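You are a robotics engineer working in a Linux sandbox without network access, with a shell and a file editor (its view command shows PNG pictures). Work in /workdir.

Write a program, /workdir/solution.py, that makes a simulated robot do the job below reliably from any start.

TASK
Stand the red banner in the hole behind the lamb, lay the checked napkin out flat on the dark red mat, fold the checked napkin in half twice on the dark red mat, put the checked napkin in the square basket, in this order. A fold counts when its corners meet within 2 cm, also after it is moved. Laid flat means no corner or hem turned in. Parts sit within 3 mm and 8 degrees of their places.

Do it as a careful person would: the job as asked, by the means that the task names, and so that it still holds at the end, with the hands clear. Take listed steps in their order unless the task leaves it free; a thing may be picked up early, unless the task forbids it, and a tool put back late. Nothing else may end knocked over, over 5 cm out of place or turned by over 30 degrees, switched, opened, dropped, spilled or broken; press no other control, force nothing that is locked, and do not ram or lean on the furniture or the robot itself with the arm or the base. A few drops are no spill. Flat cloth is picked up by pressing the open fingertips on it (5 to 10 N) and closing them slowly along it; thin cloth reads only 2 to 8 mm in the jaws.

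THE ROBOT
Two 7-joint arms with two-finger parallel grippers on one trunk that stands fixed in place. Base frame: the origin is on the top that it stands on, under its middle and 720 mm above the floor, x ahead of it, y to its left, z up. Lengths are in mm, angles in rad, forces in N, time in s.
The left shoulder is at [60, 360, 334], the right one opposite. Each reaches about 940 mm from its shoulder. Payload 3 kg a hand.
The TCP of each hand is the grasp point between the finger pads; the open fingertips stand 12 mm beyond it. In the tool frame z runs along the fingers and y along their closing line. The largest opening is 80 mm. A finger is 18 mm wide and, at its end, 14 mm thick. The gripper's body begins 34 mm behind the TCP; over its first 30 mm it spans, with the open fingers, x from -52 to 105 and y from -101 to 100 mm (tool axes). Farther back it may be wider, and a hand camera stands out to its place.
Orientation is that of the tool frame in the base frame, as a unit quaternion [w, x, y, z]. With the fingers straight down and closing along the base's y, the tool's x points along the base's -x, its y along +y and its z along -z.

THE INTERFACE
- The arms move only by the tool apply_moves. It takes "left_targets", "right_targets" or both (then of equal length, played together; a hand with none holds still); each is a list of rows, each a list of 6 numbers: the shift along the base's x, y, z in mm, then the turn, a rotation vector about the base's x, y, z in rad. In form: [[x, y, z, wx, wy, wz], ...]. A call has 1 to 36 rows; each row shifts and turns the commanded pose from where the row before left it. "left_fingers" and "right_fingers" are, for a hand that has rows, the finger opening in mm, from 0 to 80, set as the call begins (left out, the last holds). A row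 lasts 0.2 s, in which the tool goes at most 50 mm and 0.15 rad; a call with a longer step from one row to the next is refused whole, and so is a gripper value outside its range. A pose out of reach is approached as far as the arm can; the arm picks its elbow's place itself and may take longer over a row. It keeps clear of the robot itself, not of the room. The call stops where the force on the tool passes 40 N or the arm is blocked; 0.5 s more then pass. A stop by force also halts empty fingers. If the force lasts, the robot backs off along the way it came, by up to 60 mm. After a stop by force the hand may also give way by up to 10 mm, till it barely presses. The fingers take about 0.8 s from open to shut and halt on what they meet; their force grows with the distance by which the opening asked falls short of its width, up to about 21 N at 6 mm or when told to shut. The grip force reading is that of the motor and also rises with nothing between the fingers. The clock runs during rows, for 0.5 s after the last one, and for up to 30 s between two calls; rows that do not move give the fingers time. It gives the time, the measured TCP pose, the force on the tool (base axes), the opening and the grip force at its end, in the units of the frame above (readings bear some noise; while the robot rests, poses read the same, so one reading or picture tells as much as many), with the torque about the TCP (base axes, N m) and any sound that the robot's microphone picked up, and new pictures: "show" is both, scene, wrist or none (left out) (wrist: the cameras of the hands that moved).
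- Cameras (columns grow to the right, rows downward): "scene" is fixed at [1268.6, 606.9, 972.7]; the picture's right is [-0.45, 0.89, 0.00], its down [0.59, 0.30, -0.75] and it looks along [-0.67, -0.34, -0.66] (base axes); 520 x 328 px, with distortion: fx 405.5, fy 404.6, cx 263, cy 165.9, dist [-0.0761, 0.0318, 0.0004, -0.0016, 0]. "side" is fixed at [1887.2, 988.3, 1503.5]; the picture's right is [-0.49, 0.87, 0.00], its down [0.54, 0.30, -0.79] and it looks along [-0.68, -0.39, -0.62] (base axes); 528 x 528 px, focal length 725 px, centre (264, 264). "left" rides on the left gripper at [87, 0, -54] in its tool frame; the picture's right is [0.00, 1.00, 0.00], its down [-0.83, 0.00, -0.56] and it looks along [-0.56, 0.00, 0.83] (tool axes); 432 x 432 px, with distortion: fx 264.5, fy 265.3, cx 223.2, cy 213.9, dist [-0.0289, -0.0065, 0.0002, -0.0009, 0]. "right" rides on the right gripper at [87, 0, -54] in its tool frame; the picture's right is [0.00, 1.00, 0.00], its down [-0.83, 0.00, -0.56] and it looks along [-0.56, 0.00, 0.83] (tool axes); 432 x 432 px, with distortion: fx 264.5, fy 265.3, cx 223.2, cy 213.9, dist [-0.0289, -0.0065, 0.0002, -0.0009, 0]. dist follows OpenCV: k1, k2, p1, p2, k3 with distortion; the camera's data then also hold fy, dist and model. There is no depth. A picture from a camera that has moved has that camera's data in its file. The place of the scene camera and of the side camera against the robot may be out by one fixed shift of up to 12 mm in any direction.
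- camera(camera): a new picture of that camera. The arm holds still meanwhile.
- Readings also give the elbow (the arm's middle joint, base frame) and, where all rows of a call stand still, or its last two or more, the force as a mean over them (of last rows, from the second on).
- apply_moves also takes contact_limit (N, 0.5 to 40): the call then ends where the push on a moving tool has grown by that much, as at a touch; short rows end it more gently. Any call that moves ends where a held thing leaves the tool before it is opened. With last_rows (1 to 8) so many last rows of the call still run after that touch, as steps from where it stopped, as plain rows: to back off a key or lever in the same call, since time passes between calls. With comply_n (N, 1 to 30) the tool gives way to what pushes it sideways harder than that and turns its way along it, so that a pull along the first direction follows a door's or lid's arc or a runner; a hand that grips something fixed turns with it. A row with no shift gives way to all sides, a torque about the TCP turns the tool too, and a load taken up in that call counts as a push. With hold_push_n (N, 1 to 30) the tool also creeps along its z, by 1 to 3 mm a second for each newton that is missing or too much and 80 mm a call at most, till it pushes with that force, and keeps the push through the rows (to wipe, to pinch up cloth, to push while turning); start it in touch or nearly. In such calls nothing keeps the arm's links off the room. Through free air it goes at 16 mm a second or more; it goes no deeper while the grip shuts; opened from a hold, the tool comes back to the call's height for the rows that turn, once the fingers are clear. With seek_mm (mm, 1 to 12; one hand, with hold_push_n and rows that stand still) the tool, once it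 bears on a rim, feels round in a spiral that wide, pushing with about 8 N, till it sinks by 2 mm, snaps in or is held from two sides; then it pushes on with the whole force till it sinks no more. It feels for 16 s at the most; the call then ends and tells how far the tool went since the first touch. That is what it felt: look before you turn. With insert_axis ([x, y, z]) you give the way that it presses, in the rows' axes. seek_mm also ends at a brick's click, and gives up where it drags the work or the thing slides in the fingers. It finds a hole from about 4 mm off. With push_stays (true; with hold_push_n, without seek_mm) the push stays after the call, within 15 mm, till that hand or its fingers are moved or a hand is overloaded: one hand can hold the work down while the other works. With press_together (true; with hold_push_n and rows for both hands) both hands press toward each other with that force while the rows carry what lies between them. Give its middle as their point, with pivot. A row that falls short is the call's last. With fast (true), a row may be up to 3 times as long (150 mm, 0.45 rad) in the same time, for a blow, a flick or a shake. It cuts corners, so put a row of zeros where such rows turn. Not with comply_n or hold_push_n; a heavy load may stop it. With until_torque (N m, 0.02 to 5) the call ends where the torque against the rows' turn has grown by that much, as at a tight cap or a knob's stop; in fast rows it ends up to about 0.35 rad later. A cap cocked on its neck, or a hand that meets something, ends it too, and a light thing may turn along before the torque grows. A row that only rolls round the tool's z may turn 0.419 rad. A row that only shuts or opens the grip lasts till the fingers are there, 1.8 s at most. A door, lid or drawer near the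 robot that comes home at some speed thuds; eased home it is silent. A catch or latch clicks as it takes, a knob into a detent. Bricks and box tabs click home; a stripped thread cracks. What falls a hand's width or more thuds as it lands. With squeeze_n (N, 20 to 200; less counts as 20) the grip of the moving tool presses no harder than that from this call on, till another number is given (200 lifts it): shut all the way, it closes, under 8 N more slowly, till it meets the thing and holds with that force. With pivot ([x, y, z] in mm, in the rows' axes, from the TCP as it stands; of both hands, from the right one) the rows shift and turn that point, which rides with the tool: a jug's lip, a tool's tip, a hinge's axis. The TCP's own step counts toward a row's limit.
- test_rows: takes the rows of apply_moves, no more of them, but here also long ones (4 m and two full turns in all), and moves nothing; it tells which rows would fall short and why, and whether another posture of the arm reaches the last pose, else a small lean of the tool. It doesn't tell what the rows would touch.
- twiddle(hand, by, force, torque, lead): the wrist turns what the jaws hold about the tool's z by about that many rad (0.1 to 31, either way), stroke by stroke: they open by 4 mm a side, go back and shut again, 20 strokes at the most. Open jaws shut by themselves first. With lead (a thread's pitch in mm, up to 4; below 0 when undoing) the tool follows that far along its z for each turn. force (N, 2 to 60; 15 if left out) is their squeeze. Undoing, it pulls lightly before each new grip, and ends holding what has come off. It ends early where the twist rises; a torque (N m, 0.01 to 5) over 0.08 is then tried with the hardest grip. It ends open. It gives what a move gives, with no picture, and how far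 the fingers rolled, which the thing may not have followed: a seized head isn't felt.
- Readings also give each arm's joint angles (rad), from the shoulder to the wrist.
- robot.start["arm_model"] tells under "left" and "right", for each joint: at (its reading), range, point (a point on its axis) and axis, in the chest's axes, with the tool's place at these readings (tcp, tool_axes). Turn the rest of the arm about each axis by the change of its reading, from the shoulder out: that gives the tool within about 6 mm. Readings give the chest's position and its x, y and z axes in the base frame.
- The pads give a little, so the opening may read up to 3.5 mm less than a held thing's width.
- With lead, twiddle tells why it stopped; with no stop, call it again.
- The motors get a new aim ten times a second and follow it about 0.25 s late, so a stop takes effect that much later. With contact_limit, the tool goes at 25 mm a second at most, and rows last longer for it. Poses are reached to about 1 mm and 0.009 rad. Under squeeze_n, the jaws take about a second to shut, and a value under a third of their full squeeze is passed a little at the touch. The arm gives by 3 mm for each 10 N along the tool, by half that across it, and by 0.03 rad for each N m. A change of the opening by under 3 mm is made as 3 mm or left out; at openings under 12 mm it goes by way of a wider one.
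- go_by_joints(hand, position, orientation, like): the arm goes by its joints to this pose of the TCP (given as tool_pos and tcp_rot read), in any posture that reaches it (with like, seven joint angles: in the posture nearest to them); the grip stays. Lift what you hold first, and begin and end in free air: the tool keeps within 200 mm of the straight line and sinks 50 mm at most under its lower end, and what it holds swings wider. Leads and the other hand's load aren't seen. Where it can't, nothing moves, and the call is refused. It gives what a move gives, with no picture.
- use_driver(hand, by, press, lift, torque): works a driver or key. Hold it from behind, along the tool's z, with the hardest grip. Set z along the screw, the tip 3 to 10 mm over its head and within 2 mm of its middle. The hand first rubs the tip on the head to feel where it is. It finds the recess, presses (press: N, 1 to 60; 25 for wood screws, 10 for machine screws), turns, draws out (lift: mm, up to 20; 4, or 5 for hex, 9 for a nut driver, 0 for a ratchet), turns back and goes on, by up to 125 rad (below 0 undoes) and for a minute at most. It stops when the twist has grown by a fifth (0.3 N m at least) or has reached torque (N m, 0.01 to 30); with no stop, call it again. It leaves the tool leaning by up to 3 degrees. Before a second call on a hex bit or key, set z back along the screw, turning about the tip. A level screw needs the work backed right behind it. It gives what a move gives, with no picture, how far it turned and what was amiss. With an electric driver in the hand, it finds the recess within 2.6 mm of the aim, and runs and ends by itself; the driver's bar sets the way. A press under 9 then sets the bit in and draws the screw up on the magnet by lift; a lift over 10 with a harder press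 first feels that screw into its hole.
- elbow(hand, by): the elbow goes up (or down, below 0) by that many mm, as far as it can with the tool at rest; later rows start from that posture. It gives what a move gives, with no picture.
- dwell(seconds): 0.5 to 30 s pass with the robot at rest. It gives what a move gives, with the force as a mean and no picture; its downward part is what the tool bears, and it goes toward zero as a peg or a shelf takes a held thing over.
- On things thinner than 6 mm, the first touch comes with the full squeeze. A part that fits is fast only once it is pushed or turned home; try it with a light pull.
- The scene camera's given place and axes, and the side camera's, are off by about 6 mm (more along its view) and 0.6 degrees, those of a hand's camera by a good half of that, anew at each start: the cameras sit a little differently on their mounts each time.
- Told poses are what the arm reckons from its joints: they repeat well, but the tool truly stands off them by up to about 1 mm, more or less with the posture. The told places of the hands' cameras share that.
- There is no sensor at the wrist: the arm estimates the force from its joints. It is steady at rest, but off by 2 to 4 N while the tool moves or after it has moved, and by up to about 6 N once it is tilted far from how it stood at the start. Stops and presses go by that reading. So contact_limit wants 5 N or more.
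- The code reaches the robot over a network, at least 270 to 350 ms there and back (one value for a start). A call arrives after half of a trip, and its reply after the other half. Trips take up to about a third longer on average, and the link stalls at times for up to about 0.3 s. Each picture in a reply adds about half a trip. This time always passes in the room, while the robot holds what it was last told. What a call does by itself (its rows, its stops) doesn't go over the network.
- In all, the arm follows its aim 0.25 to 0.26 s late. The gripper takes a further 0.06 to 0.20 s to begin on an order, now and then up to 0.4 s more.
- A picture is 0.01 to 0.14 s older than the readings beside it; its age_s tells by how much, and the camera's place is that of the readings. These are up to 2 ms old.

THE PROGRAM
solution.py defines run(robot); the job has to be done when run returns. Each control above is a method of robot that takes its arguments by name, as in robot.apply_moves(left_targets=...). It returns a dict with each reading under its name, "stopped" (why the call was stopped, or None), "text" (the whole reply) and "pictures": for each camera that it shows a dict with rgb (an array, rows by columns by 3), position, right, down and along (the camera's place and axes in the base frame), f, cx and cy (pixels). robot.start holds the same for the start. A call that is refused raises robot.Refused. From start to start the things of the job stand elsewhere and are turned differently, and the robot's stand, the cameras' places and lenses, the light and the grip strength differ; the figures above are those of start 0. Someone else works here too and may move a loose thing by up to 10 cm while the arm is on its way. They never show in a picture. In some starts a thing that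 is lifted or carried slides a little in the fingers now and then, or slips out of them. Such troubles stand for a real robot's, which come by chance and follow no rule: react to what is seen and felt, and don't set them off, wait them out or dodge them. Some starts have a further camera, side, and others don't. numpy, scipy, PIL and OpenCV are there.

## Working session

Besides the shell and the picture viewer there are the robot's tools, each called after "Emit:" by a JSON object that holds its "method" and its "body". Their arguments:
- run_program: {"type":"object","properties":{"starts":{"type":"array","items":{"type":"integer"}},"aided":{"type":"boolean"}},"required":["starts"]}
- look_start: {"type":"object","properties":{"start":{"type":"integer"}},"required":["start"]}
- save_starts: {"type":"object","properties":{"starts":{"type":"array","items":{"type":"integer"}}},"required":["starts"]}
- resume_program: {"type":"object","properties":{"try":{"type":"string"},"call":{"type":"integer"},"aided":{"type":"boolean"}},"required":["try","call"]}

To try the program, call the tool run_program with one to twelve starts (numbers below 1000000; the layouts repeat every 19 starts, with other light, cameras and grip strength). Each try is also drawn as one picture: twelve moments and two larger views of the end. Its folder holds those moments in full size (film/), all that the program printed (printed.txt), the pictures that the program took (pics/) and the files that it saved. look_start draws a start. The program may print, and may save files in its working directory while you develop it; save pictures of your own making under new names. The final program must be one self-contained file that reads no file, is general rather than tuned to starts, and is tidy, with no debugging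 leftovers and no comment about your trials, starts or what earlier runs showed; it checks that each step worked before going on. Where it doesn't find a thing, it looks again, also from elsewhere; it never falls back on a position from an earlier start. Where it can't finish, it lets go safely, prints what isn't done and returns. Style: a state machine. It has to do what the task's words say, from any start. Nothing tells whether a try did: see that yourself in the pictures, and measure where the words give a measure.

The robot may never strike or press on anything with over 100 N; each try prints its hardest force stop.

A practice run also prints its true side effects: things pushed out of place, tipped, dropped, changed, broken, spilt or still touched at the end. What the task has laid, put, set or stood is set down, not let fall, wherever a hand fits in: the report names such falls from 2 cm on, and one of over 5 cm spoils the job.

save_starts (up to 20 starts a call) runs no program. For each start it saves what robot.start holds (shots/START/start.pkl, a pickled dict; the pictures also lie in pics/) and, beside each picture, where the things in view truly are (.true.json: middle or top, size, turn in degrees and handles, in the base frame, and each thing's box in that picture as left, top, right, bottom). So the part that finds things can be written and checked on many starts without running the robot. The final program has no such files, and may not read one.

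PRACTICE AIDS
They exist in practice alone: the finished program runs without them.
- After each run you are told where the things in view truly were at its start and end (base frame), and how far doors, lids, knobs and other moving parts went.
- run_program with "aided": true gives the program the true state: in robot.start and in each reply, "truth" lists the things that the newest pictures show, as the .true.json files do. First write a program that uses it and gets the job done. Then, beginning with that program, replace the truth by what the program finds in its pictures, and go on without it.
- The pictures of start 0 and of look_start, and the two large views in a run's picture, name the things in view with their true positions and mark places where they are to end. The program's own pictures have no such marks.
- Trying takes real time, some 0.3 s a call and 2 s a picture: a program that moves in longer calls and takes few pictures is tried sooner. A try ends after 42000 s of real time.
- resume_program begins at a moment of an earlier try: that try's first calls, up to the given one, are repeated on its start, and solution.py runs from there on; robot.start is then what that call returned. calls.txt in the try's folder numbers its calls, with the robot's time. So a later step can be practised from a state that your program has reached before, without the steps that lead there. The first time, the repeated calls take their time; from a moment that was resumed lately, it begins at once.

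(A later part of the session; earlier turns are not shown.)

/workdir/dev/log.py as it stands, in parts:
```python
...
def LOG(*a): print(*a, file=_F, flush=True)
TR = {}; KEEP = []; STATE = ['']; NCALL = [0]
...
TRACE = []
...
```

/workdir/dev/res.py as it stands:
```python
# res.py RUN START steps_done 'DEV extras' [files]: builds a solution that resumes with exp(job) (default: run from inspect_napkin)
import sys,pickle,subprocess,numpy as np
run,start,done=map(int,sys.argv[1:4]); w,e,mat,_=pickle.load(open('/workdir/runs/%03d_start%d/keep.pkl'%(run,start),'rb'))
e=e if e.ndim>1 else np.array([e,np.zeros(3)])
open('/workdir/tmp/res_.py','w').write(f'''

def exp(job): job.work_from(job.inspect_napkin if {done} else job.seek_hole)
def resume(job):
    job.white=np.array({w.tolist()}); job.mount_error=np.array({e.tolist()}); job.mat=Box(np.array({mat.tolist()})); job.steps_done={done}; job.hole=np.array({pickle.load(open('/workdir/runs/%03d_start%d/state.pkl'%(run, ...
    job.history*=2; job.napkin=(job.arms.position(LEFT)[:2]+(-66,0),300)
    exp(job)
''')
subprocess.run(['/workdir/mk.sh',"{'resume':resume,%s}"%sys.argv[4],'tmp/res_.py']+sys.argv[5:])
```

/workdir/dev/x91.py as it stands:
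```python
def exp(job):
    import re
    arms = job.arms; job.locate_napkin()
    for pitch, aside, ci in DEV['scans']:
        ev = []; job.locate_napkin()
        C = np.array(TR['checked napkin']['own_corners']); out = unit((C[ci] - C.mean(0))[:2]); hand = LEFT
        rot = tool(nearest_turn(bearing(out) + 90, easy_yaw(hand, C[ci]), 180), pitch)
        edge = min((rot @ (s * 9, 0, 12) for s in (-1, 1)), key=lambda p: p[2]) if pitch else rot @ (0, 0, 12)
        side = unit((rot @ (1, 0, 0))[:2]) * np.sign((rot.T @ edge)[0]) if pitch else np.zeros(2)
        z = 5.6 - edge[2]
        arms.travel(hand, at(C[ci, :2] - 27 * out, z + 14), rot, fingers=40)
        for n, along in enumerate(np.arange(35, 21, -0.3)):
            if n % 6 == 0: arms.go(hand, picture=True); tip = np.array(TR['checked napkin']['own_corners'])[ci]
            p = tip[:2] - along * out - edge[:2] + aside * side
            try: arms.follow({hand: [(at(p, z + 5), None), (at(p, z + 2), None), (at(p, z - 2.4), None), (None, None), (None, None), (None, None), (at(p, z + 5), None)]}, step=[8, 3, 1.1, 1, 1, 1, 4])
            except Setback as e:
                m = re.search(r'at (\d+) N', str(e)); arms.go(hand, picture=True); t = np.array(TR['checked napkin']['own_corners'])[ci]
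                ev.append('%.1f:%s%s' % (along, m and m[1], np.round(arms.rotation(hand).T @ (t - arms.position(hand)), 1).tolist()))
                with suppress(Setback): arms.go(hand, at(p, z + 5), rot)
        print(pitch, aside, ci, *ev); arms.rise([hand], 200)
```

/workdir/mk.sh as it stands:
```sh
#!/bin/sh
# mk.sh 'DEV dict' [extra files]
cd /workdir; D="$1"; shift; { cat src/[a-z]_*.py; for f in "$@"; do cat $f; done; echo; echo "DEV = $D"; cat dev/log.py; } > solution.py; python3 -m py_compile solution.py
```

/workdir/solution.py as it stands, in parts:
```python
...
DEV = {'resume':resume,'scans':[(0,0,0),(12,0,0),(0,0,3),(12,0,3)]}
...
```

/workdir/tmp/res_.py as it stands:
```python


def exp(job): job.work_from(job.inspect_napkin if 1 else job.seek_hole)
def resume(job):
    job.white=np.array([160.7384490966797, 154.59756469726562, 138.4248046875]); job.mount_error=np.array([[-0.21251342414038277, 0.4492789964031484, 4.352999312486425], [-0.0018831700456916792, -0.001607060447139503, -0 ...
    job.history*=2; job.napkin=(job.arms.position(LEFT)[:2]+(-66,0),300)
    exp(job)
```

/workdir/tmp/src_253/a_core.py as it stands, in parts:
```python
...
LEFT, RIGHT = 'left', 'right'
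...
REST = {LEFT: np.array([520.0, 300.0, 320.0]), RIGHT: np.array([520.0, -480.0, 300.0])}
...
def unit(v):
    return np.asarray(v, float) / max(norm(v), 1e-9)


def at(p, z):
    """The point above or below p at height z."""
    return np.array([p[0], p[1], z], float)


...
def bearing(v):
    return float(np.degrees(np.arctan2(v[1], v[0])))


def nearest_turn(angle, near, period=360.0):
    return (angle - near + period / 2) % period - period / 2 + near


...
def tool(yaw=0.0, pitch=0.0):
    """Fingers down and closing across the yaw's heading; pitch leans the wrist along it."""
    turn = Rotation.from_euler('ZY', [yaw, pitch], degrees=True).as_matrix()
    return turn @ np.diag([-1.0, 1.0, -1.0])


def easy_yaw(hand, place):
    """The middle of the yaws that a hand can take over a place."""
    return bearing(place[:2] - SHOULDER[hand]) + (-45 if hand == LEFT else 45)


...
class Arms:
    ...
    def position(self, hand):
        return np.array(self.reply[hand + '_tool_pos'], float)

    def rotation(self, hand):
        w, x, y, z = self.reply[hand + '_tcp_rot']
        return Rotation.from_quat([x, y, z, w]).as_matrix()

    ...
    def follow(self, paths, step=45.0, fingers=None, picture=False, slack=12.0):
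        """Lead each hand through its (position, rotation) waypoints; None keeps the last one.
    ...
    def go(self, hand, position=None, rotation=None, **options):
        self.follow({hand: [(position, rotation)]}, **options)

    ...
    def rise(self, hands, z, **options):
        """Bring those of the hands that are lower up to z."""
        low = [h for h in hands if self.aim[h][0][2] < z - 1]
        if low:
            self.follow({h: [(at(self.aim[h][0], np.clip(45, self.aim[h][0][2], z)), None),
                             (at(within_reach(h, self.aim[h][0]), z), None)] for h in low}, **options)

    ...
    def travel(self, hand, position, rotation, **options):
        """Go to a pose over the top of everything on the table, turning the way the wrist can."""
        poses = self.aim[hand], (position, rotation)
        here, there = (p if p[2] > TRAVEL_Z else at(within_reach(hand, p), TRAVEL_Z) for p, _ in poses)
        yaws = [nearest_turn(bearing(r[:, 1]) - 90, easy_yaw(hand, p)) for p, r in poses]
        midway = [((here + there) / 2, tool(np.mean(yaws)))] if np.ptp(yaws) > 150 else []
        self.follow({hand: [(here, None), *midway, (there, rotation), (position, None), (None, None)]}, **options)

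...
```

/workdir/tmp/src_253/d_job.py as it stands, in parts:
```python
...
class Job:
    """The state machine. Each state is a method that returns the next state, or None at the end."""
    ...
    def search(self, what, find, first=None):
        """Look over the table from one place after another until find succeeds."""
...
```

Emit:
{"method": "resume_program", "body": {"try": "255_start492", "call": 50, "aided": true}}

```text
start 492: the program ran to its end; ended at 831 s after 232 calls; force stops 0; side effects: none; picture: runs/256_start492/film.png
truly, at the start (base frame, mm): plaster lamb middle [267.0, 217.0, 40.0], turned -179.0 degrees; easter banner middle [392.0, 206.0, 73.0], turned -73.0 degrees; checked napkin middle [599.0, 322.0, 11.0], its own corners [[504.0, 440.0, 1.0], [507.0, 224.0, 1.0], [690.0, 192.0, 1.0], [683.0, 427.0, 1.0]], 48% lying open; dark red mat top [424.0, -152.0, 4.0], turned -92.0 degrees; square basket top [361.0, 413.0, 5.0], turned -90.0 degrees; square basket middle [361.0, 413.0, 15.0], turned -90.0 degrees; dark red mat middle [424.0, -152.0, 2.0], turned -92.0 degrees; white egg middle [546.0, 742.0, 71.0], turned 0.0 degrees; white egg middle [494.0, 794.0, 71.0], turned 0.0 degrees; dye bowl middle [290.0, 750.0, 80.0], turned 0.0 degrees; boiled egg tray middle [520.0, 820.0, 50.0], turned 90.0 degrees; banner block middle [383.0, 232.0, 12.0], turned -73.0 degrees; white egg middle [546.0, 846.0, 71.0], turned 0.0 degrees
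truly, at the end (base frame, mm): plaster lamb middle [267.0, 217.0, 40.0], turned -179.0 degrees; easter banner middle [336.0, 204.0, 71.0], turned -28.0 degrees; checked napkin middle [477.0, -107.0, 5.0], its own corners [[629.0, 52.0, 5.0], [332.0, 41.0, 10.0], [334.0, -256.0, 5.0], [627.0, -248.0, 5.0]], 100% lying open; dark red mat top [424.0, -152.0, 4.0], turned -92.0 degrees; square basket top [361.0, 413.0, 5.0], turned -90.0 degrees; dark red mat middle [424.0, -152.0, 2.0], turned -92.0 degrees; small t-shirt middle [369.0, -584.0, 52.0], its own corners (two of the hem, then the upper outer ends) [[479.0, -559.0, 55.0], [476.0, -634.0, 49.0], [397.0, -651.0, 51.0], [400.0, -521.0, 52.0]], the middle of its top edge [480.0, -582.0, 51.0], 29% lying open; folded t-shirt middle [376.0, -582.0, 31.0], turned -89.0 degrees; folded t-shirt middle [387.0, -589.0, 10.0], turned -91.0 degrees
0 0 0
12 0 0
0 0 3 21.2:None[0.7, 29.9, 25.8]
Traceback (most recent call last):
  File "solution.py", line 1592, in run
    if 'resume' in DEV: DEV['resume'](job)
                        ~~~~~~~~~~~~~^^^^^
  File "solution.py", line 1493, in resume
    exp(job)
    ~~~^^^^^
  File "solution.py", line 1507, in exp
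    if n % 6 == 0: arms.go(hand, picture=True); tip = np.array(TR['checked napkin']['own_corners'])[ci]
                   ~~~~~~~^^^^^^^^^^^^^^^^^^^^
  File "solution.py", line 196, in go
    self.follow({hand: [(position, rotation)]}, **options)
    ~~~~~~~~~~~^^^^^^^^^^^^^^^^^^^^^^^^^^^^^^^^^^^^^^^^^^^
  File "solution.py", line 193, in follow
    raise Setback(f'the {hand} hand fell short of its aim')
<run_path>.Setback: the left hand fell short of its aim

t=831 real 815
```

```bash
cd /workdir; sed -i 's/hand = LEFT$/hand = RIGHT; arms.travel(LEFT, REST[LEFT], tool())/; s/ev = \[\]; job.locate_napkin()/ev = []; job.rest_right_arm(); job.locate_napkin()/' dev/x91.py; python3 dev/res.py 255 492 1 "'scans':[(0,0,3),(0,0,1)]" dev/x91.py
```

```text
(no output)
```

Emit:
{"method": "resume_program", "body": {"try": "255_start492", "call": 50, "aided": true}}

```text
start 492: the program ran to its end; ended at 509 s after 121 calls; force stops 0; side effects: none; picture: runs/257_start492/film.png
truly, at the start (base frame, mm): plaster lamb middle [267.0, 217.0, 40.0], turned -179.0 degrees; easter banner middle [392.0, 206.0, 73.0], turned -73.0 degrees; checked napkin middle [599.0, 322.0, 11.0], its own corners [[504.0, 440.0, 1.0], [507.0, 224.0, 1.0], [690.0, 192.0, 1.0], [683.0, 427.0, 1.0]], 48% lying open; dark red mat top [424.0, -152.0, 4.0], turned -92.0 degrees; square basket top [361.0, 413.0, 5.0], turned -90.0 degrees; square basket middle [361.0, 413.0, 15.0], turned -90.0 degrees; dark red mat middle [424.0, -152.0, 2.0], turned -92.0 degrees; white egg middle [546.0, 742.0, 71.0], turned 0.0 degrees; white egg middle [494.0, 794.0, 71.0], turned 0.0 degrees; dye bowl middle [290.0, 750.0, 80.0], turned 0.0 degrees; boiled egg tray middle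 [520.0, 820.0, 50.0], turned 90.0 degrees; banner block middle [383.0, 232.0, 12.0], turned -73.0 degrees; white egg middle [546.0, 846.0, 71.0], turned 0.0 degrees
truly, at the end (base frame, mm): plaster lamb middle [267.0, 217.0, 40.0], turned -179.0 degrees; easter banner middle [336.0, 204.0, 71.0], turned -28.0 degrees; checked napkin middle [477.0, -106.0, 5.0], its own corners [[627.0, 53.0, 5.0], [332.0, 43.0, 9.0], [334.0, -256.0, 5.0], [628.0, -247.0, 5.0]], 100% lying open; dark red mat top [424.0, -152.0, 4.0], turned -92.0 degrees; square basket top [361.0, 413.0, 5.0], turned -90.0 degrees; dark red mat middle [424.0, -152.0, 2.0], turned -92.0 degrees; banner block middle [384.0, 232.0, 12.0], turned -73.0 degrees; square basket middle [361.0, 413.0, 15.0], turned -90.0 degrees
0 0 3
0 0 1
t=509 real 512
```

```bash
cd /workdir; grep -n -B7 -A3 "#146 " runs/255_start492/log.txt | cut -c1-150; grep -B4 -A2 "#102 " runs/255_start492/log.txt | cut -c1-150; cat > dev/x92.py <<'EOF'

def exp(job):
    import re
    arms = job.arms; hand = RIGHT; p0, rot0 = arms.aim[hand]; yaw = bearing(rot0[:, 1]) - 90
    for n, (d, pitch, wait) in enumerate(DEV['tests']):
        rot = tool(yaw, pitch); lowest = min(rot[2] @ (s * 9, 0, 12) for s in (-1, 1)); z = 5.6 - lowest; p = p0[:2] + d
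        if wait: arms.robot.dwell(seconds=wait)
        e = ''
        try: arms.follow({hand: [(at(p, z + a), rot) for a in (8, 3, 3, -2.4, -2.4)]}, step=[16, 2.5, 4, 0.8, 1], picture=n < 2)
        except Setback as s: e = re.sub(r'[a-z():]+ ', '', str(s))[:12]
        print(n, d, pitch, wait, arms.position(hand)[2], e, end=' | ')
        arms.follow({hand: [(p0, tool(yaw))] * 3})
EOF
python3 dev/res.py 255 492 1 "'tests':[((0,0),0,0)]*3+[((0,0),0,12)]*3+[((x,y),0,0) for x in (-1,0,1) for y in (-1,0,1)]" dev/x92.py
```

```text
175-  #141 t368 l [365.5, -230.4, 200.0] F[0, 0, -2] w48.2 j0.6 
176-  #142 t371 l [543.6, -102.3, 307.4] F[0, 0, -1] w80.0 j0.4 
177-      nap 628,46,5 345,35,5 334,-256,5 626,-245,5 top15 open0.97 d01,23,03,12,02,13=[283, 292, 291, 291, 421, 397]
178-  #143 t374 l [520.1, 300.1, 319.9] F[-1, 0, -1] w80.0 j0.1 
179-VAR 2.4
180-  #144 t378 r [606.0, -229.1, 200.1] F[0, 1, -1] w39.8 j-0.0 
181-  #145 t380 r [606.2, -230.2, 50.7] F[-1, 1, 0] w39.8 j-0.1 
182:  #146 t383 r [606.7, -229.6, 17.8] F[0, 2, 0] w39.8 j-0.0 stopped in row 12 (right hand): the force on the tool passed its limit at 141 N (the re
183-  #147 t385 l [520.3, 299.3, 320.0] F[-1, 0, -1] w30.0 j0.1 | r [606.7, -229.6, 17.8] F[0, 2, 0] w29.8 j-0.0 
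184-  #148 t386 r [606.3, -229.6, 89.9] F[0, 1, -1] w29.8 j-0.1 
185-  #149 t388 l [520.3, 299.3, 320.0] F[0, -1, -2] w80.0 j0.1 | r [606.6, -229.5, 89.7] F[0, 1, -1] w80.0 j-0.1 
  #99 t279 l [520.1, 300.5, 320.9] F[-1, 0, -2] w79.5 j0.2 
VAR 1.2
  #100 t282 r [604.8, -228.7, 200.0] F[0, 1, 0] w39.5 j-0.1 
  #101 t284 r [604.5, -228.7, 50.4] F[0, 2, -2] w39.5 j-0.1 
  #102 t288 r [606.3, -228.7, 17.8] F[0, 1, 0] w39.5 j-0.1 stopped in row 12 (right hand): the force on the tool passed its limit at 105 N (the readin
  #103 t289 l [520.1, 300.2, 320.9] F[-1, 0, -1] w30.5 j0.2 | r [606.5, -228.8, 17.8] F[0, 1, -1] w29.8 j-0.1 
  #104 t291 r [605.4, -228.8, 89.2] F[0, 1, 0] w29.8 j-0.1 
```

Emit:
{"method": "resume_program", "body": {"try": "255_start492", "call": 145, "aided": true}}

```text
start 492: the program ran to its end; ended at 495 s after 33 calls; force stops 3, the hardest at 169 N; side effects: none; picture: runs/258_start492/film.png
truly, at the start (base frame, mm): plaster lamb middle [267.0, 217.0, 40.0], turned -179.0 degrees; easter banner middle [392.0, 206.0, 73.0], turned -73.0 degrees; checked napkin middle [599.0, 322.0, 11.0], its own corners [[504.0, 440.0, 1.0], [507.0, 224.0, 1.0], [690.0, 192.0, 1.0], [683.0, 427.0, 1.0]], 48% lying open; dark red mat top [424.0, -152.0, 4.0], turned -92.0 degrees; square basket top [361.0, 413.0, 5.0], turned -90.0 degrees; square basket middle [361.0, 413.0, 15.0], turned -90.0 degrees; dark red mat middle [424.0, -152.0, 2.0], turned -92.0 degrees; white egg middle [546.0, 742.0, 71.0], turned 0.0 degrees; white egg middle [494.0, 794.0, 71.0], turned 0.0 degrees; dye bowl middle [290.0, 750.0, 80.0], turned 0.0 degrees; boiled egg tray middle [520.0, 820.0, 50.0], turned 90.0 degrees; banner block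 middle [383.0, 232.0, 12.0], turned -73.0 degrees; white egg middle [546.0, 846.0, 71.0], turned 0.0 degrees
truly, at the end (base frame, mm): plaster lamb middle [267.0, 217.0, 40.0], turned -179.0 degrees; easter banner middle [336.0, 204.0, 71.0], turned -28.0 degrees; checked napkin middle [480.0, -108.0, 6.0], its own corners [[628.0, 46.0, 5.0], [345.0, 35.0, 5.0], [336.0, -256.0, 5.0], [627.0, -245.0, 5.0]], 97% lying open; dark red mat top [424.0, -152.0, 4.0], turned -92.0 degrees; square basket top [361.0, 413.0, 5.0], turned -90.0 degrees; dark red mat middle [424.0, -152.0, 2.0], turned -92.0 degrees; banner block middle [384.0, 232.0, 12.0], turned -73.0 degrees; square basket middle [361.0, 413.0, 15.0], turned -90.0 degrees; folded t-shirt middle [376.0, -582.0, 31.0], turned -89.0 degrees; folded t-shirt middle [387.0, -589.0, 10.0], turned -91.0 degrees; small t-shirt middle [369.0, -584.0, 52.0], its own corners (two of the hem, then the upper outer ends) [[479.0, -559.0, 55.0], [476.0, -634.0, 49.0], [397.0, -651.0, 51.0], [400.0, -521.0, 52.0]], the middle of its top edge [480.0, -582.0, 51.0], 29% lying open
0 (0, 0) 0 0 17.4  | 1 (0, 0) 0 0 17.6  | 2 (0, 0) 0 0 17.4  | 3 (0, 0) 0 12 17.5  | 4 (0, 0) 0 12 17.5  | 5 (0, 0) 0 12 17.7  | 6 (-1, -1) 0 0 17.5  | 7 (-1, 0) 0 0 17.5  | 8 (-1, 1) 0 0 17.5 11 169 N sto | 9 (0, -1) 0 0 17.6  | 10 (0, 0) 0 0 17.5  | 11 (0, 1) 0 0 17.5 13 145 N sto | 12 (1, -1) 0 0 17.5  | 13 (1, 0) 0 0 17.3  | 14 (1, 1) 0 0 17.5  | t=494 real 133
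```

```bash
cd /workdir; cat > dev/x93.py <<'EOF'

def exp(job):
    import re
    arms = job.arms; hand = RIGHT; p0, rot0 = arms.aim[hand]; yaw = bearing(rot0[:, 1]) - 90; print('yaw %.1f' % yaw)
    for name, tests in DEV['tests'].items():
        ev = []
        for n, (dx, dy, pitch, dyaw, depth) in enumerate(tests):
            rot = tool(yaw + dyaw, pitch); lowest = min(rot[2] @ (s * 9, 0, 12) for s in (-1, 1)); z = 5.6 - lowest; p = (p0 + rot0 @ (dx, dy, 0))[:2]
            try: arms.follow({hand: [(at(arms.aim[hand][0], z + 4), None)] + [(at(p, z + a), rot) for a in (4, 4, 1.6, -depth, -depth)]}, step=[8, 4, 4, 2.5, 0.8, 1])
            except Setback as s:
                m = re.search(r'at (\d+) N', str(s)); ev.append('%g,%g:%s' % (dx, dy, m and m[1]))
                with suppress(Setback): arms.go(hand, picture=True); ev[-1] += str((arms.rotation(hand).T @ (TR['checked napkin']['own_corners'][3] - arms.position(hand))).round().astype(int)[:2].tolist())
        print(name, len(tests), *ev)
    arms.rise([hand], 60)
EOF
python3 dev/res.py 255 492 1 "'tests':{'map':[(x,y,0,0,2.4) for x in (-6,-4,-2,-1,0,1,2,4,6) for y in (-6,-4,-2,-1,0,1,2,4)]}" dev/x93.py
```

```text
(no output)
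```

Emit:
{"method": "resume_program", "body": {"try": "255_start492", "call": 145, "aided": true}}

```text
start 492: the program ran to its end; ended at 610 s after 74 calls; force stops 0; side effects: none; picture: runs/259_start492/film.png
truly, at the start (base frame, mm): plaster lamb middle [267.0, 217.0, 40.0], turned -179.0 degrees; easter banner middle [392.0, 206.0, 73.0], turned -73.0 degrees; checked napkin middle [599.0, 322.0, 11.0], its own corners [[504.0, 440.0, 1.0], [507.0, 224.0, 1.0], [690.0, 192.0, 1.0], [683.0, 427.0, 1.0]], 48% lying open; dark red mat top [424.0, -152.0, 4.0], turned -92.0 degrees; square basket top [361.0, 413.0, 5.0], turned -90.0 degrees; square basket middle [361.0, 413.0, 15.0], turned -90.0 degrees; dark red mat middle [424.0, -152.0, 2.0], turned -92.0 degrees; white egg middle [546.0, 742.0, 71.0], turned 0.0 degrees; white egg middle [494.0, 794.0, 71.0], turned 0.0 degrees; dye bowl middle [290.0, 750.0, 80.0], turned 0.0 degrees; boiled egg tray middle [520.0, 820.0, 50.0], turned 90.0 degrees; banner block middle [383.0, 232.0, 12.0], turned -73.0 degrees; white egg middle [546.0, 846.0, 71.0], turned 0.0 degrees
truly, at the end (base frame, mm): plaster lamb middle [267.0, 217.0, 40.0], turned -179.0 degrees; easter banner middle [336.0, 204.0, 71.0], turned -28.0 degrees; checked napkin middle [483.0, -106.0, 6.0], its own corners [[630.0, 50.0, 5.0], [348.0, 37.0, 5.0], [338.0, -254.0, 5.0], [622.0, -245.0, 7.0]], 98% lying open; dark red mat top [424.0, -152.0, 4.0], turned -92.0 degrees; square basket top [361.0, 413.0, 5.0], turned -90.0 degrees; dark red mat middle [424.0, -152.0, 2.0], turned -92.0 degrees; banner block middle [384.0, 232.0, 12.0], turned -73.0 degrees; square basket middle [361.0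, 413.0, 15.0], turned -90.0 degrees; folded t-shirt middle [376.0, -582.0, 31.0], turned -89.0 degrees; small t-shirt middle [369.0, -584.0, 52.0], its own corners (two of the hem, then the upper outer ends) [[479.0, -559.0, 55.0], [476.0, -634.0, 49.0], [397.0, -651.0, 51.0], [400.0, -521.0, 52.0]], the middle of its top edge [480.0, -582.0, 51.0], 29% lying open; folded t-shirt middle [387.0, -589.0, 10.0], turned -91.0 degrees
yaw 52.0
map 72 1,-4:None[1, -19]
t=610 real 530
```

```bash
cd /workdir; cat > dev/x94.py <<'EOF'

def exp(job):
    import re
    arms = job.arms; hand = RIGHT; p0, rot0 = arms.aim[hand]; yaw = bearing(rot0[:, 1]) - 90; rng = np.random.default_rng(1); res = {k: [] for k in DEV['tests']}
    for n in range(DEV['n']):
        d = np.array([-0.3, 1.0]) + rng.normal(0, DEV.get('sd', 0.4), 2)
        for name, o in DEV['tests'].items():
            rot = tool(yaw + o.get('yaw', 0), o.get('pitch', 0)); lowest = min(rot[2] @ (s * 9, 0, 12) for s in (-1, 1)); z = 5.6 - lowest; p = p0[:2] + d + (rot0 @ (*o.get('off', (0, 0)), 0))[:2]; depth = o.get('depth', 2.4)
            try:
                arms.follow({hand: [(at(arms.aim[hand][0], z + 4), None)] + [(at(p, z + o.get('up', 33)), rot)] * (2 + o.get('wait', 0))})
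                arms.follow({hand: [(at(p, z + min(a, o.get('up', 33))), rot) for a in (8, 3, 3, -depth, -depth)]}, step=[16, 2.5, 4, o.get('v', 0.8), 1])
            except Setback as s:
                m = re.search(r'row (\d+).*at (\d+) N', str(s)); res[name].append('%d:%s' % (n, m and 'r%s/%s' % m.groups()))
    print(res); arms.rise([hand], 60)
EOF
python3 dev/res.py 255 492 1 "'n':14,'tests':{'high':{},'low':{'up':4},'pitch':{'pitch':6}}" dev/x94.py
```

```text
(no output)
```

Emit:
{"method": "resume_program", "body": {"try": "255_start492", "call": 145, "aided": true}}

```text
start 492: the program ran to its end; ended at 588 s after 85 calls; force stops 0; side effects: none; picture: runs/260_start492/film.png
truly, at the start (base frame, mm): plaster lamb middle [267.0, 217.0, 40.0], turned -179.0 degrees; easter banner middle [392.0, 206.0, 73.0], turned -73.0 degrees; checked napkin middle [599.0, 322.0, 11.0], its own corners [[504.0, 440.0, 1.0], [507.0, 224.0, 1.0], [690.0, 192.0, 1.0], [683.0, 427.0, 1.0]], 48% lying open; dark red mat top [424.0, -152.0, 4.0], turned -92.0 degrees; square basket top [361.0, 413.0, 5.0], turned -90.0 degrees; square basket middle [361.0, 413.0, 15.0], turned -90.0 degrees; dark red mat middle [424.0, -152.0, 2.0], turned -92.0 degrees; white egg middle [546.0, 742.0, 71.0], turned 0.0 degrees; white egg middle [494.0, 794.0, 71.0], turned 0.0 degrees; dye bowl middle [290.0, 750.0, 80.0], turned 0.0 degrees; boiled egg tray middle [520.0, 820.0, 50.0], turned 90.0 degrees; banner block middle [383.0, 232.0, 12.0], turned -73.0 degrees; white egg middle [546.0, 846.0, 71.0], turned 0.0 degrees
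truly, at the end (base frame, mm): plaster lamb middle [267.0, 217.0, 40.0], turned -179.0 degrees; easter banner middle [336.0, 204.0, 71.0], turned -28.0 degrees; checked napkin middle [483.0, -107.0, 6.0], its own corners [[630.0, 48.0, 5.0], [347.0, 35.0, 5.0], [338.0, -255.0, 5.0], [630.0, -244.0, 5.0]], 98% lying open; dark red mat top [424.0, -152.0, 4.0], turned -92.0 degrees; square basket top [361.0, 413.0, 5.0], turned -90.0 degrees; dark red mat middle [424.0, -152.0, 2.0], turned -92.0 degrees; banner block middle [384.0, 232.0, 12.0], turned -73.0 degrees; square basket middle [361.0, 413.0, 15.0], turned -90.0 degrees; folded t-shirt middle [376.0, -582.0, 31.0], turned -89.0 degrees; folded t-shirt middle [387.0, -589.0, 10.0], turned -91.0 degrees; small t-shirt middle [369.0, -584.0, 52.0], its own corners (two of the hem, then the upper outer ends) [[479.0, -559.0, 55.0], [476.0, -634.0, 49.0], [397.0, -651.0, 51.0], [400.0, -521.0, 52.0]], the middle of its top edge [480.0, -582.0, 51.0], 29% lying open
{'high': [], 'low': [], 'pitch': []}
t=588 real 387
```

```bash
cd /workdir; grep -h "stopped" runs/258_start492/log.txt runs/259_start492/log.txt | cut -c1-170; cat > dev/x95.py <<'EOF'

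def _stress(job):
    import re
    arms = job.arms; hand = RIGHT; rng = np.random.default_rng(int(job.mat.centre[0] * 100)); res = {k: [] for k in DEV['tests']}
    arms.travel(LEFT, REST[LEFT], tool()); last = None; done = 0
    try:
        for n in range(DEV['n']):
            ci = (3, 1)[n // 6 % 2]
            for name, o in DEV['tests'].items():
                C = np.array(TR['checked napkin']['own_corners']); out = unit((C[ci] - C.mean(0))[:2])
                if TR['checked napkin']['lies_open'] < 0.9: raise Stop
                yaw = nearest_turn(bearing(out) + 90 + o.get('yaw', 0) + rng.normal(0, 2), easy_yaw(hand, C[ci]), 180)
                rot = tool(yaw, o.get('pitch', 0)); edge = min((rot @ (s * 9, 0, 12) for s in (-1, 1)), key=lambda p: p[2]); z = 5.6 - edge[2]
                p = C[ci, :2] - o.get('along', 27) * out + rng.normal(0, 2, 2) - (edge[:2] if o.get('pitch') else 0); depth = o.get('depth', 2.4); up = o.get('up', 33)
                LOG('VAR', name, ci, C[ci])
                try:
                    if last != ci: arms.travel(hand, at(p, 50), rot, fingers=40); last = ci
                    arms.follow({hand: [(at(arms.aim[hand][0], max(z + 4, arms.aim[hand][0][2])), None)] + [(at(p, z + up), rot)] * (3 + o.get('wait', 0))}, picture=name == 'A')
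                    arms.follow({hand: [(at(p, z + min(a, up)), rot) for a in (8, 3, 3, -depth, -depth)]}, step=[16, 2.5, 4, o.get('v', 0.8), 1])
                except Setback as s:
                    m = re.search(r'row (\d+).*at (\d+) N', str(s)); res[name].append('%d:%s' % (n, m and m[2]))
                    with suppress(Setback): arms.go(hand, picture=True)
            done += 1
    finally: print(done, {k: ' '.join(v) for k, v in res.items() if v}); TRACE.clear(); arms.rise([hand], 60)
    raise Stop
_stress.__name__ = 'tidy_top_corner'; Job.tidy_top_corner = _stress
EOF
./mk.sh "{'n':26,'tests':{'A':{},'lowwait':{'up':4,'wait':12},'pitch':{'pitch':12},'fast':{'v':2.0},'inside':{'along':48}}}" dev/x95.py
```

```text
  #17 t462 r [606.1, -228.8, 17.5] F[0, 2, 4] w39.8 j-0.0 stopped in row 11 (right hand): the force on the tool passed its limit at 169 N (the readings are from after the
  #23 t478 r [606.6, -228.6, 17.5] F[-2, 1, 5] w39.8 j-0.0 stopped in row 13 (right hand): the force on the tool passed its limit at 145 N (the readings are from after th
  #42 t512 r [609.1, -233.4, 17.5] F[-1, 0, 1] w39.8 j-0.0 stopped in row 4 (right hand): the held thing left the tool; the commanded pose is now the measured one
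```

Emit:
{"method": "run_program", "body": {"starts": [488,489,490,491,492,493,494,495], "aided": true}}

```text
start 488: the program ran to its end; ended at 906 s after 319 calls; force stops 2, the hardest at 60 N; side effects: none; picture: runs/261_start488/film.png
truly, at the start (base frame, mm): plaster lamb middle [285.0, 226.0, 40.0], turned -171.0 degrees; easter banner middle [445.0, 206.0, 73.0], turned -69.0 degrees; checked napkin middle [599.0, 322.0, 11.0], its own corners [[504.0, 440.0, 1.0], [507.0, 224.0, 1.0], [690.0, 192.0, 1.0], [683.0, 427.0, 1.0]], 48% lying open; dark red mat top [447.0, -157.0, 4.0], turned -90.0 degrees; square basket top [361.0, 413.0, 5.0], turned -90.0 degrees; square basket middle [361.0, 413.0, 15.0], turned -90.0 degrees; banner block middle [435.0, 232.0, 12.0], turned -69.0 degrees; dye bowl middle [290.0, 750.0, 80.0], turned 0.0 degrees; dark red mat middle [447.0, -157.0, 2.0], turned -90.0 degrees; white egg middle [546.0, 742.0, 71.0], turned 0.0 degrees; white egg middle [494.0, 794.0, 71.0], turned 0.0 degrees
truly, at the end (base frame, mm): plaster lamb middle [285.0, 226.0, 40.0], turned -171.0 degrees; easter banner middle [354.0, 221.0, 71.0], turned -26.0 degrees; checked napkin middle [492.0, -103.0, 5.0], its own corners [[632.0, 67.0, 5.0], [337.0, 38.0, 9.0], [358.0, -261.0, 5.0], [654.0, -233.0, 5.0]], 100% lying open; dark red mat top [447.0, -157.0, 4.0], turned -90.0 degrees; square basket top [361.0, 413.0, 5.0], turned -90.0 degrees; dark red mat middle [447.0, -157.0, 2.0], turned -90.0 degrees; banner block middle [436.0, 231.0, 12.0], turned -69.0 degrees; square basket middle [361.0, 413.0, 15.0], turned -90.0 degrees; folded t-shirt middle [376.0, -582.0, 31.0], turned -89.0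 degrees
26 {'A': '9:46', 'inside': '19:60'}
tidy t=906 real 1694

start 489: the program ran to its end; ended at 876 s after 319 calls; force stops 2, the hardest at 54 N; side effects: none; picture: runs/261_start489/film.png
truly, at the start (base frame, mm): plaster lamb middle [251.0, 217.0, 40.0], turned -159.0 degrees; easter banner middle [406.0, 202.0, 73.0], turned -100.0 degrees; checked napkin middle [599.0, 322.0, 11.0], its own corners [[504.0, 440.0, 1.0], [507.0, 224.0, 1.0], [690.0, 192.0, 1.0], [683.0, 427.0, 1.0]], 48% lying open; dark red mat top [420.0, -154.0, 4.0], turned -91.0 degrees; square basket top [361.0, 413.0, 5.0], turned -90.0 degrees; dark red mat middle [420.0, -154.0, 2.0], turned -91.0 degrees; square basket middle [361.0, 413.0, 15.0], turned -90.0 degrees; banner block middle [411.0, 229.0, 12.0], turned -100.0 degrees; white egg middle [546.0, 742.0, 71.0], turned 0.0 degrees; white egg middle [494.0, 794.0, 71.0], turned 0.0 degrees; dye bowl middle [290.0, 750.0, 80.0], turned 0.0 degrees
truly, at the end (base frame, mm): plaster lamb middle [251.0, 217.0, 40.0], turned -159.0 degrees; easter banner middle [317.0, 222.0, 71.0], turned -27.0 degrees; checked napkin middle [511.0, -121.0, 5.0], its own corners [[655.0, 43.0, 5.0], [361.0, 23.0, 7.0], [374.0, -274.0, 5.0], [668.0, -256.0, 5.0]], 100% lying open; dark red mat top [421.0, -154.0, 4.0], turned -91.0 degrees; square basket top [361.0, 413.0, 5.0], turned -90.0 degrees; dark red mat middle [421.0, -154.0, 2.0], turned -91.0 degrees; banner block middle [410.0, 228.0, 12.0], turned -99.0 degrees; square basket middle [361.0, 413.0, 15.0], turned -90.0 degrees; folded t-shirt middle [376.0, -582.0, 31.0], turned -89.0 degrees; folded t-shirt middle [387.0, -589.0,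 10.0], turned -91.0 degrees; small t-shirt middle [369.0, -584.0, 52.0], its own corners (two of the hem, then the upper outer ends) [[479.0, -559.0, 55.0], [476.0, -634.0, 49.0], [397.0, -651.0, 51.0], [400.0, -521.0, 52.0]], the middle of its top edge [480.0, -582.0, 51.0], 29% lying open
26 {'fast': '18:46', 'inside': '7:54'}
tidy t=876 real 1628

start 490: the program ran to its end; ended at 908 s after 319 calls; force stops 3, the hardest at 52 N; side effects: none; picture: runs/261_start490/film.png
truly, at the start (base frame, mm): plaster lamb middle [286.0, 211.0, 40.0], turned -159.0 degrees; easter banner middle [460.0, 209.0, 73.0], turned -105.0 degrees; checked napkin middle [599.0, 322.0, 11.0], its own corners [[504.0, 440.0, 1.0], [507.0, 224.0, 1.0], [690.0, 192.0, 1.0], [683.0, 427.0, 1.0]], 48% lying open; dark red mat top [432.0, -155.0, 4.0], turned -90.0 degrees; square basket top [361.0, 413.0, 5.0], turned -90.0 degrees; dark red mat middle [432.0, -155.0, 2.0], turned -90.0 degrees; banner block middle [467.0, 235.0, 12.0], turned -105.0 degrees; square basket middle [361.0, 413.0, 15.0], turned -90.0 degrees
truly, at the end (base frame, mm): plaster lamb middle [285.0, 211.0, 40.0], turned -159.0 degrees; easter banner middle [351.0, 215.0, 71.0], turned -25.0 degrees; checked napkin middle [499.0, -93.0, 5.0], its own corners [[651.0, 58.0, 5.0], [364.0, 64.0, 5.0], [346.0, -232.0, 5.0], [643.0, -244.0, 5.0]], 99% lying open; dark red mat top [432.0, -154.0, 4.0], turned -90.0 degrees; square basket top [361.0, 413.0, 5.0], turned -90.0 degrees; dark red mat middle [432.0, -154.0, 2.0], turned -90.0 degrees; banner block middle [467.0, 235.0, 12.0], turned -105.0 degrees; square basket middle [361.0, 413.0, 15.0], turned -90.0 degrees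; folded t-shirt middle [376.0, -582.0, 31.0], turned -89.0 degrees; small t-shirt middle [369.0, -584.0, 52.0], its own corners (two of the hem, then the upper outer ends) [[479.0, -559.0, 55.0], [476.0, -634.0, 49.0], [397.0, -651.0, 51.0], [400.0, -521.0, 52.0]], the middle of its top edge [480.0, -582.0, 51.0], 29% lying open; folded t-shirt middle [387.0, -589.0, 10.0], turned -91.0 degrees
26 {'pitch': '10:50', 'fast': '11:52', 'inside': '21:47'}
tidy t=908 real 1650

start 491: the program ran to its end; ended at 906 s after 321 calls; force stops 2, the hardest at 47 N; side effects: none; picture: runs/261_start491/film.png
truly, at the start (base frame, mm): plaster lamb middle [229.0, 228.0, 40.0], turned -163.0 degrees; easter banner middle [341.0, 224.0, 73.0], turned -95.0 degrees; checked napkin middle [599.0, 322.0, 11.0], its own corners [[504.0, 440.0, 1.0], [507.0, 224.0, 1.0], [690.0, 192.0, 1.0], [683.0, 427.0, 1.0]], 48% lying open; dark red mat top [404.0, -149.0, 4.0], turned -91.0 degrees; square basket top [361.0, 413.0, 5.0], turned -90.0 degrees; square basket middle [361.0, 413.0, 15.0], turned -90.0 degrees; white egg middle [546.0, 742.0, 71.0], turned 0.0 degrees; banner block middle [343.0, 251.0, 12.0], turned -95.0 degrees; white egg middle [494.0, 794.0, 71.0], turned 0.0 degrees; dark red mat middle [404.0, -149.0, 2.0], turned -91.0 degrees; dye bowl middle [290.0, 750.0, 80.0], turned 0.0 degrees; boiled egg tray middle [520.0, 820.0, 50.0], turned 90.0 degrees
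truly, at the end (base frame, mm): plaster lamb middle [229.0, 228.0, 40.0], turned -163.0 degrees; easter banner middle [294.0, 227.0, 71.0], turned -33.0 degrees; checked napkin middle [487.0, -91.0, 5.0], its own corners [[642.0, 61.0, 5.0], [351.0, 69.0, 8.0], [335.0, -231.0, 5.0], [632.0, -240.0, 5.0]], 100% lying open; dark red mat top [404.0, -148.0, 4.0], turned -91.0 degrees; square basket top [361.0, 413.0, 5.0], turned -90.0 degrees; dark red mat middle [404.0, -148.0, 2.0], turned -91.0 degrees; banner block middle [343.0, 251.0, 12.0], turned -95.0 degrees; square basket middle [361.0, 413.0, 15.0], turned -90.0 degrees; small t-shirt middle [369.0, -584.0, 52.0], its own corners (two of the hem, then the upper outer ends) [[479.0, -559.0, 55.0], [476.0, -634.0, 49.0], [397.0, -651.0, 51.0], [400.0, -521.0, 52.0]], the middle of its top edge [480.0, -582.0, 51.0], 29% lying open; folded t-shirt middle [387.0, -589.0, 10.0], turned -91.0 degrees
26 {'A': '10:47 21:46'}
tidy t=906 real 1685

start 492: the program ran to its end; ended at 916 s after 319 calls; force stops 2, the hardest at 64 N; side effects: none; picture: runs/261_start492/film.png
truly, at the start (base frame, mm): plaster lamb middle [267.0, 217.0, 40.0], turned -179.0 degrees; easter banner middle [392.0, 206.0, 73.0], turned -73.0 degrees; checked napkin middle [599.0, 322.0, 11.0], its own corners [[504.0, 440.0, 1.0], [507.0, 224.0, 1.0], [690.0, 192.0, 1.0], [683.0, 427.0, 1.0]], 48% lying open; dark red mat top [424.0, -152.0, 4.0], turned -92.0 degrees; square basket top [361.0, 413.0, 5.0], turned -90.0 degrees; square basket middle [361.0, 413.0, 15.0], turned -90.0 degrees; dark red mat middle [424.0, -152.0, 2.0], turned -92.0 degrees; white egg middle [546.0, 742.0, 71.0],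 turned 0.0 degrees; white egg middle [494.0, 794.0, 71.0], turned 0.0 degrees; dye bowl middle [290.0, 750.0, 80.0], turned 0.0 degrees; boiled egg tray middle [520.0, 820.0, 50.0], turned 90.0 degrees; banner block middle [383.0, 232.0, 12.0], turned -73.0 degrees; white egg middle [546.0, 846.0, 71.0], turned 0.0 degrees
truly, at the end (base frame, mm): plaster lamb middle [267.0, 216.0, 40.0], turned -179.0 degrees; easter banner middle [336.0, 204.0, 71.0], turned -28.0 degrees; checked napkin middle [486.0, -75.0, 5.0], its own corners [[659.0, 62.0, 5.0], [362.0, 94.0, 8.0], [326.0, -203.0, 5.0], [617.0, -237.0, 5.0]], 100% lying open; dark red mat top [424.0, -152.0, 4.0], turned -92.0 degrees; square basket top [361.0, 413.0, 5.0], turned -90.0 degrees; dark red mat middle [424.0, -152.0, 2.0], turned -92.0 degrees; banner block middle [384.0, 231.0, 12.0], turned -73.0 degrees; square basket middle [361.0, 413.0, 15.0], turned -90.0 degrees; folded t-shirt middle [376.0, -582.0, 31.0], turned -89.0 degrees; small t-shirt middle [369.0, -584.0, 52.0], its own corners (two of the hem, then the upper outer ends) [[479.0, -559.0, 55.0], [476.0, -634.0, 49.0], [397.0, -651.0, 51.0], [400.0, -521.0, 52.0]], the middle of its top edge [480.0, -582.0, 51.0], 29% lying open; folded t-shirt middle [387.0, -589.0, 10.0], turned -91.0 degrees
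26 {'fast': '12:44', 'inside': '23:64'}
tidy t=916 real 1714

start 493: the program ran to its end; ended at 910 s after 321 calls; force stops 2, the hardest at 56 N; side effects: none; picture: runs/261_start493/film.png
truly, at the start (base frame, mm): plaster lamb middle [271.0, 226.0, 40.0], turned 153.0 degrees; easter banner middle [408.0, 218.0, 73.0], turned -81.0 degrees; checked napkin middle [599.0, 322.0, 11.0], its own corners [[504.0, 440.0, 1.0], [507.0, 224.0, 1.0], [690.0, 192.0, 1.0], [683.0, 427.0, 1.0]], 48% lying open; dark red mat top [406.0, -148.0, 4.0], turned -91.0 degrees; square basket top [361.0, 413.0, 5.0], turned -90.0 degrees; dark red mat middle [406.0, -148.0, 2.0], turned -91.0 degrees; banner block middle [404.0, 245.0, 12.0], turned -81.0 degrees; white egg middle [546.0, 742.0, 71.0], turned 0.0 degrees; dye bowl middle [290.0, 750.0, 80.0], turned 0.0 degrees; square basket middle [361.0, 413.0, 15.0], turned -90.0 degrees; white egg middle [494.0, 794.0, 71.0], turned 0.0 degrees; boiled egg tray middle [520.0, 820.0, 50.0], turned 90.0 degrees; white egg middle [546.0, 846.0, 71.0], turned 0.0 degrees
truly, at the end (base frame, mm): plaster lamb middle [271.0, 226.0, 40.0], turned 155.0 degrees; easter banner middle [338.0, 215.0, 71.0], turned 12.0 degrees; checked napkin middle [477.0, -36.0, 5.0], its own corners [[661.0, 76.0, 5.0], [382.0, 149.0, 8.0], [295.0, -135.0, 5.0], [581.0, -216.0, 5.0]], 100% lying open; dark red mat top [407.0, -148.0, 4.0], turned -91.0 degrees; square basket top [361.0, 413.0, 5.0], turned -90.0 degrees; dark red mat middle [407.0, -148.0, 2.0], turned -91.0 degrees; banner block middle [404.0, 245.0, 12.0], turned -81.0 degrees; square basket middle [361.0, 413.0, 15.0], turned -90.0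 degrees; folded t-shirt middle [376.0, -582.0, 31.0], turned -89.0 degrees; small t-shirt middle [369.0, -584.0, 52.0], its own corners (two of the hem, then the upper outer ends) [[479.0, -559.0, 55.0], [476.0, -634.0, 49.0], [397.0, -651.0, 51.0], [400.0, -521.0, 52.0]], the middle of its top edge [480.0, -582.0, 51.0], 29% lying open
26 {'inside': '10:56 23:46'}
tidy t=909 real 1695

start 494: the program ran to its end; ended at 894 s after 319 calls; force stops 2, the hardest at 56 N; side effects: none; picture: runs/261_start494/film.png
truly, at the start (base frame, mm): plaster lamb middle [226.0, 230.0, 40.0], turned 152.0 degrees; easter banner middle [435.0, 214.0, 73.0], turned -84.0 degrees; checked napkin middle [599.0, 322.0, 11.0], its own corners [[504.0, 440.0, 1.0], [507.0, 224.0, 1.0], [690.0, 192.0, 1.0], [683.0, 427.0, 1.0]], 48% lying open; dark red mat top [447.0, -151.0, 4.0], turned -90.0 degrees; square basket top [361.0, 413.0, 5.0], turned -90.0 degrees; square basket middle [361.0, 413.0, 15.0], turned -90.0 degrees; white egg middle [546.0, 742.0, 71.0], turned 0.0 degrees; banner block middle [432.0, 241.0, 12.0], turned -84.0 degrees; dark red mat middle [447.0, -151.0, 2.0], turned -90.0 degrees; white egg middle [494.0, 794.0, 71.0], turned 0.0 degrees; dye bowl middle [290.0, 750.0, 80.0], turned 0.0 degrees
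truly, at the end (base frame, mm): plaster lamb middle [226.0, 230.0, 40.0], turned 152.0 degrees; easter banner middle [288.0, 194.0, 71.0], turned -37.0 degrees; checked napkin middle [501.0, -99.0, 6.0], its own corners [[645.0, 55.0, 5.0], [413.0, 39.0, 20.0], [350.0, -238.0, 6.0], [643.0, -240.0, 5.0]], 94% lying open; dark red mat top [448.0, -151.0, 4.0], turned -90.0 degrees; square basket top [361.0, 413.0, 5.0], turned -90.0 degrees; dark red mat middle [448.0, -151.0, 2.0], turned -90.0 degrees; banner block middle [430.0, 241.0, 12.0], turned -84.0 degrees; square basket middle [361.0, 413.0, 15.0], turned -90.0 degrees; folded t-shirt middle [376.0, -582.0, 31.0], turned -89.0 degrees
26 {'fast': '10:56 23:46'}
tidy t=894 real 1654

start 495: the program ran to its end; ended at 499 s after 179 calls; force stops 2, the hardest at 93 N; side effects: none; picture: runs/261_start495/film.png
truly, at the start (base frame, mm): plaster lamb middle [292.0, 217.0, 40.0], turned 162.0 degrees; easter banner middle [437.0, 200.0, 73.0], turned -83.0 degrees; checked napkin middle [599.0, 322.0, 11.0], its own corners [[504.0, 440.0, 1.0], [507.0, 224.0, 1.0], [690.0, 192.0, 1.0], [683.0, 427.0, 1.0]], 48% lying open; dark red mat top [414.0, -150.0, 4.0], turned -90.0 degrees; square basket top [361.0, 413.0, 5.0], turned -90.0 degrees; square basket middle [361.0, 413.0, 15.0], turned -90.0 degrees; white egg middle [546.0, 742.0, 71.0], turned 0.0 degrees; dye bowl middle [290.0, 750.0, 80.0], turned 0.0 degrees; white egg middle [494.0, 794.0, 71.0], turned 0.0 degrees; dark red mat middle [414.0, -150.0, 2.0], turned -90.0 degrees; boiled egg tray middle [520.0, 820.0, 50.0], turned 90.0 degrees; banner block middle [433.0, 227.0, 12.0], turned -83.0 degrees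; white egg middle [546.0, 846.0, 71.0], turned 0.0 degrees; white egg middle [494.0, 898.0, 71.0], turned 0.0 degrees
truly, at the end (base frame, mm): plaster lamb middle [292.0, 217.0, 40.0], turned 163.0 degrees; easter banner middle [358.0, 191.0, 71.0], turned -28.0 degrees; checked napkin middle [500.0, -95.0, 11.0], its own corners [[587.0, 68.0, 5.0], [584.0, -85.0, 19.0], [334.0, -109.0, 10.0], [595.0, -188.0, 5.0]], 47% lying open; dark red mat top [414.0, -150.0, 4.0], turned -90.0 degrees; square basket top [361.0, 413.0, 5.0], turned -90.0 degrees; dark red mat middle [414.0, -150.0, 2.0], turned -90.0 degrees; banner block middle [433.0, 227.0, 12.0], turned -83.0 degrees; square basket middle [361.0, 413.0, 15.0], turned -90.0 degrees; folded t-shirt middle [376.0, -582.0, 31.0], turned -89.0 degrees; small t-shirt middle [369.0, -584.0, 52.0], its own corners (two of the hem, then the upper outer ends) [[479.0, -559.0, 55.0], [476.0, -634.0, 49.0], [397.0, -651.0, 51.0], [400.0, -521.0, 52.0]], the middle of its top edge [480.0, -582.0, 51.0], 29% lying open; folded t-shirt middle [387.0, -589.0, 10.0], turned -91.0 degrees
12 {'pitch': '11:93', 'inside': '9:48'}
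tidy t=499 real 853
```

```bash
cd /workdir; for d in runs/261_*; do awk '/^VAR/{v=$2" c"$3" "$NF; k=0} /^  #/{k++} /passed its limit/{print v, "call"k, $0}' $d/log.txt | sed 's/(right hand).*limit//; s/(the read.*//; s/stopped in//' ; done
```

```text
A c1 10.] call2   #145 t425 r [357.2, 19.0, 17.8] F[-1, 1, 1] w40.0 j0.1  row 5  at 46 N 
inside c1 9.] call2   #256 t733 r [369.5, 7.6, 18.0] F[1, -1, 1] w39.6 j0.1  row 5  at 60 N 
inside c1 7.] call2   #133 t379 r [369.0, 4.7, 18.0] F[0, 2, 0] w40.2 j0.0  row 6  at 54 N 
fast c1 7.] call2   #244 t677 r [380.0, 4.3, 17.7] F[-2, 1, 1] w40.2 j0.0  row 5  at 46 N 
pitch c1 5.] call2   #159 t467 r [362.1, 31.6, 19.6] F[0, 0, 1] w39.7 j0.0  row 4  at 50 N 
fast c1 5.] call1   #171 t498 r [364.6, 35.6, 19.7] F[-2, 0, 1] w39.7 j0.1  row 2  at 52 N 
inside c1 5.] call2   #276 t790 r [398.1, 29.6, 18.0] F[-1, 2, 0] w39.7 j-0.0  row 4  at 47 N 
A c1 8.] call2   #157 t455 r [360.4, 34.2, 18.0] F[1, 2, 2] w40.3 j0.0  row 5  at 47 N 
A c1 8.] call2   #270 t767 r [368.3, 40.6, 17.9] F[0, 0, 4] w40.3 j-0.0  row 4  at 46 N 
fast c3 5.] call2   #182 t536 r [605.7, -222.2, 17.8] F[0, 1, 0] w40.0 j-0.0  row 4  at 44 N 
inside c1 8.] call2   #296 t853 r [394.3, 54.1, 18.0] F[1, 0, 0] w40.0 j0.2  row 4  at 64 N 
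inside c1 9.] call2   #165 t478 r [358.7, 38.8, 17.7] F[0, 0, 0] w39.4 j0.1  row 4  at 56 N 
inside c1 9.] call2   #298 t847 r [392.4, 97.0, 17.8] F[1, -1, 0] w39.4 j0.0  row 4  at 46 N 
fast c1 9.] call2   #161 t466 r [362.7, 27.2, 17.2] F[-1, 0, 1] w40.3 j0.1  row 5  at 56 N 
fast c1 20.] call2   #294 t828 r [408.5, 21.6, 17.0] F[-1, 2, 2] w39.9 j0.1  row 4  at 46 N 
inside c1 5.] call2   #153 t433 r [368.0, 8.7, 17.8] F[1, 2, 0] w40.0 j0.1  row 5  at 48 N 
pitch c1 5.] call2   #170 t477 r [348.4, 20.0, 19.1] F[2, 1, 4] w40.0 j0.2  row 11  at 93 N 
```

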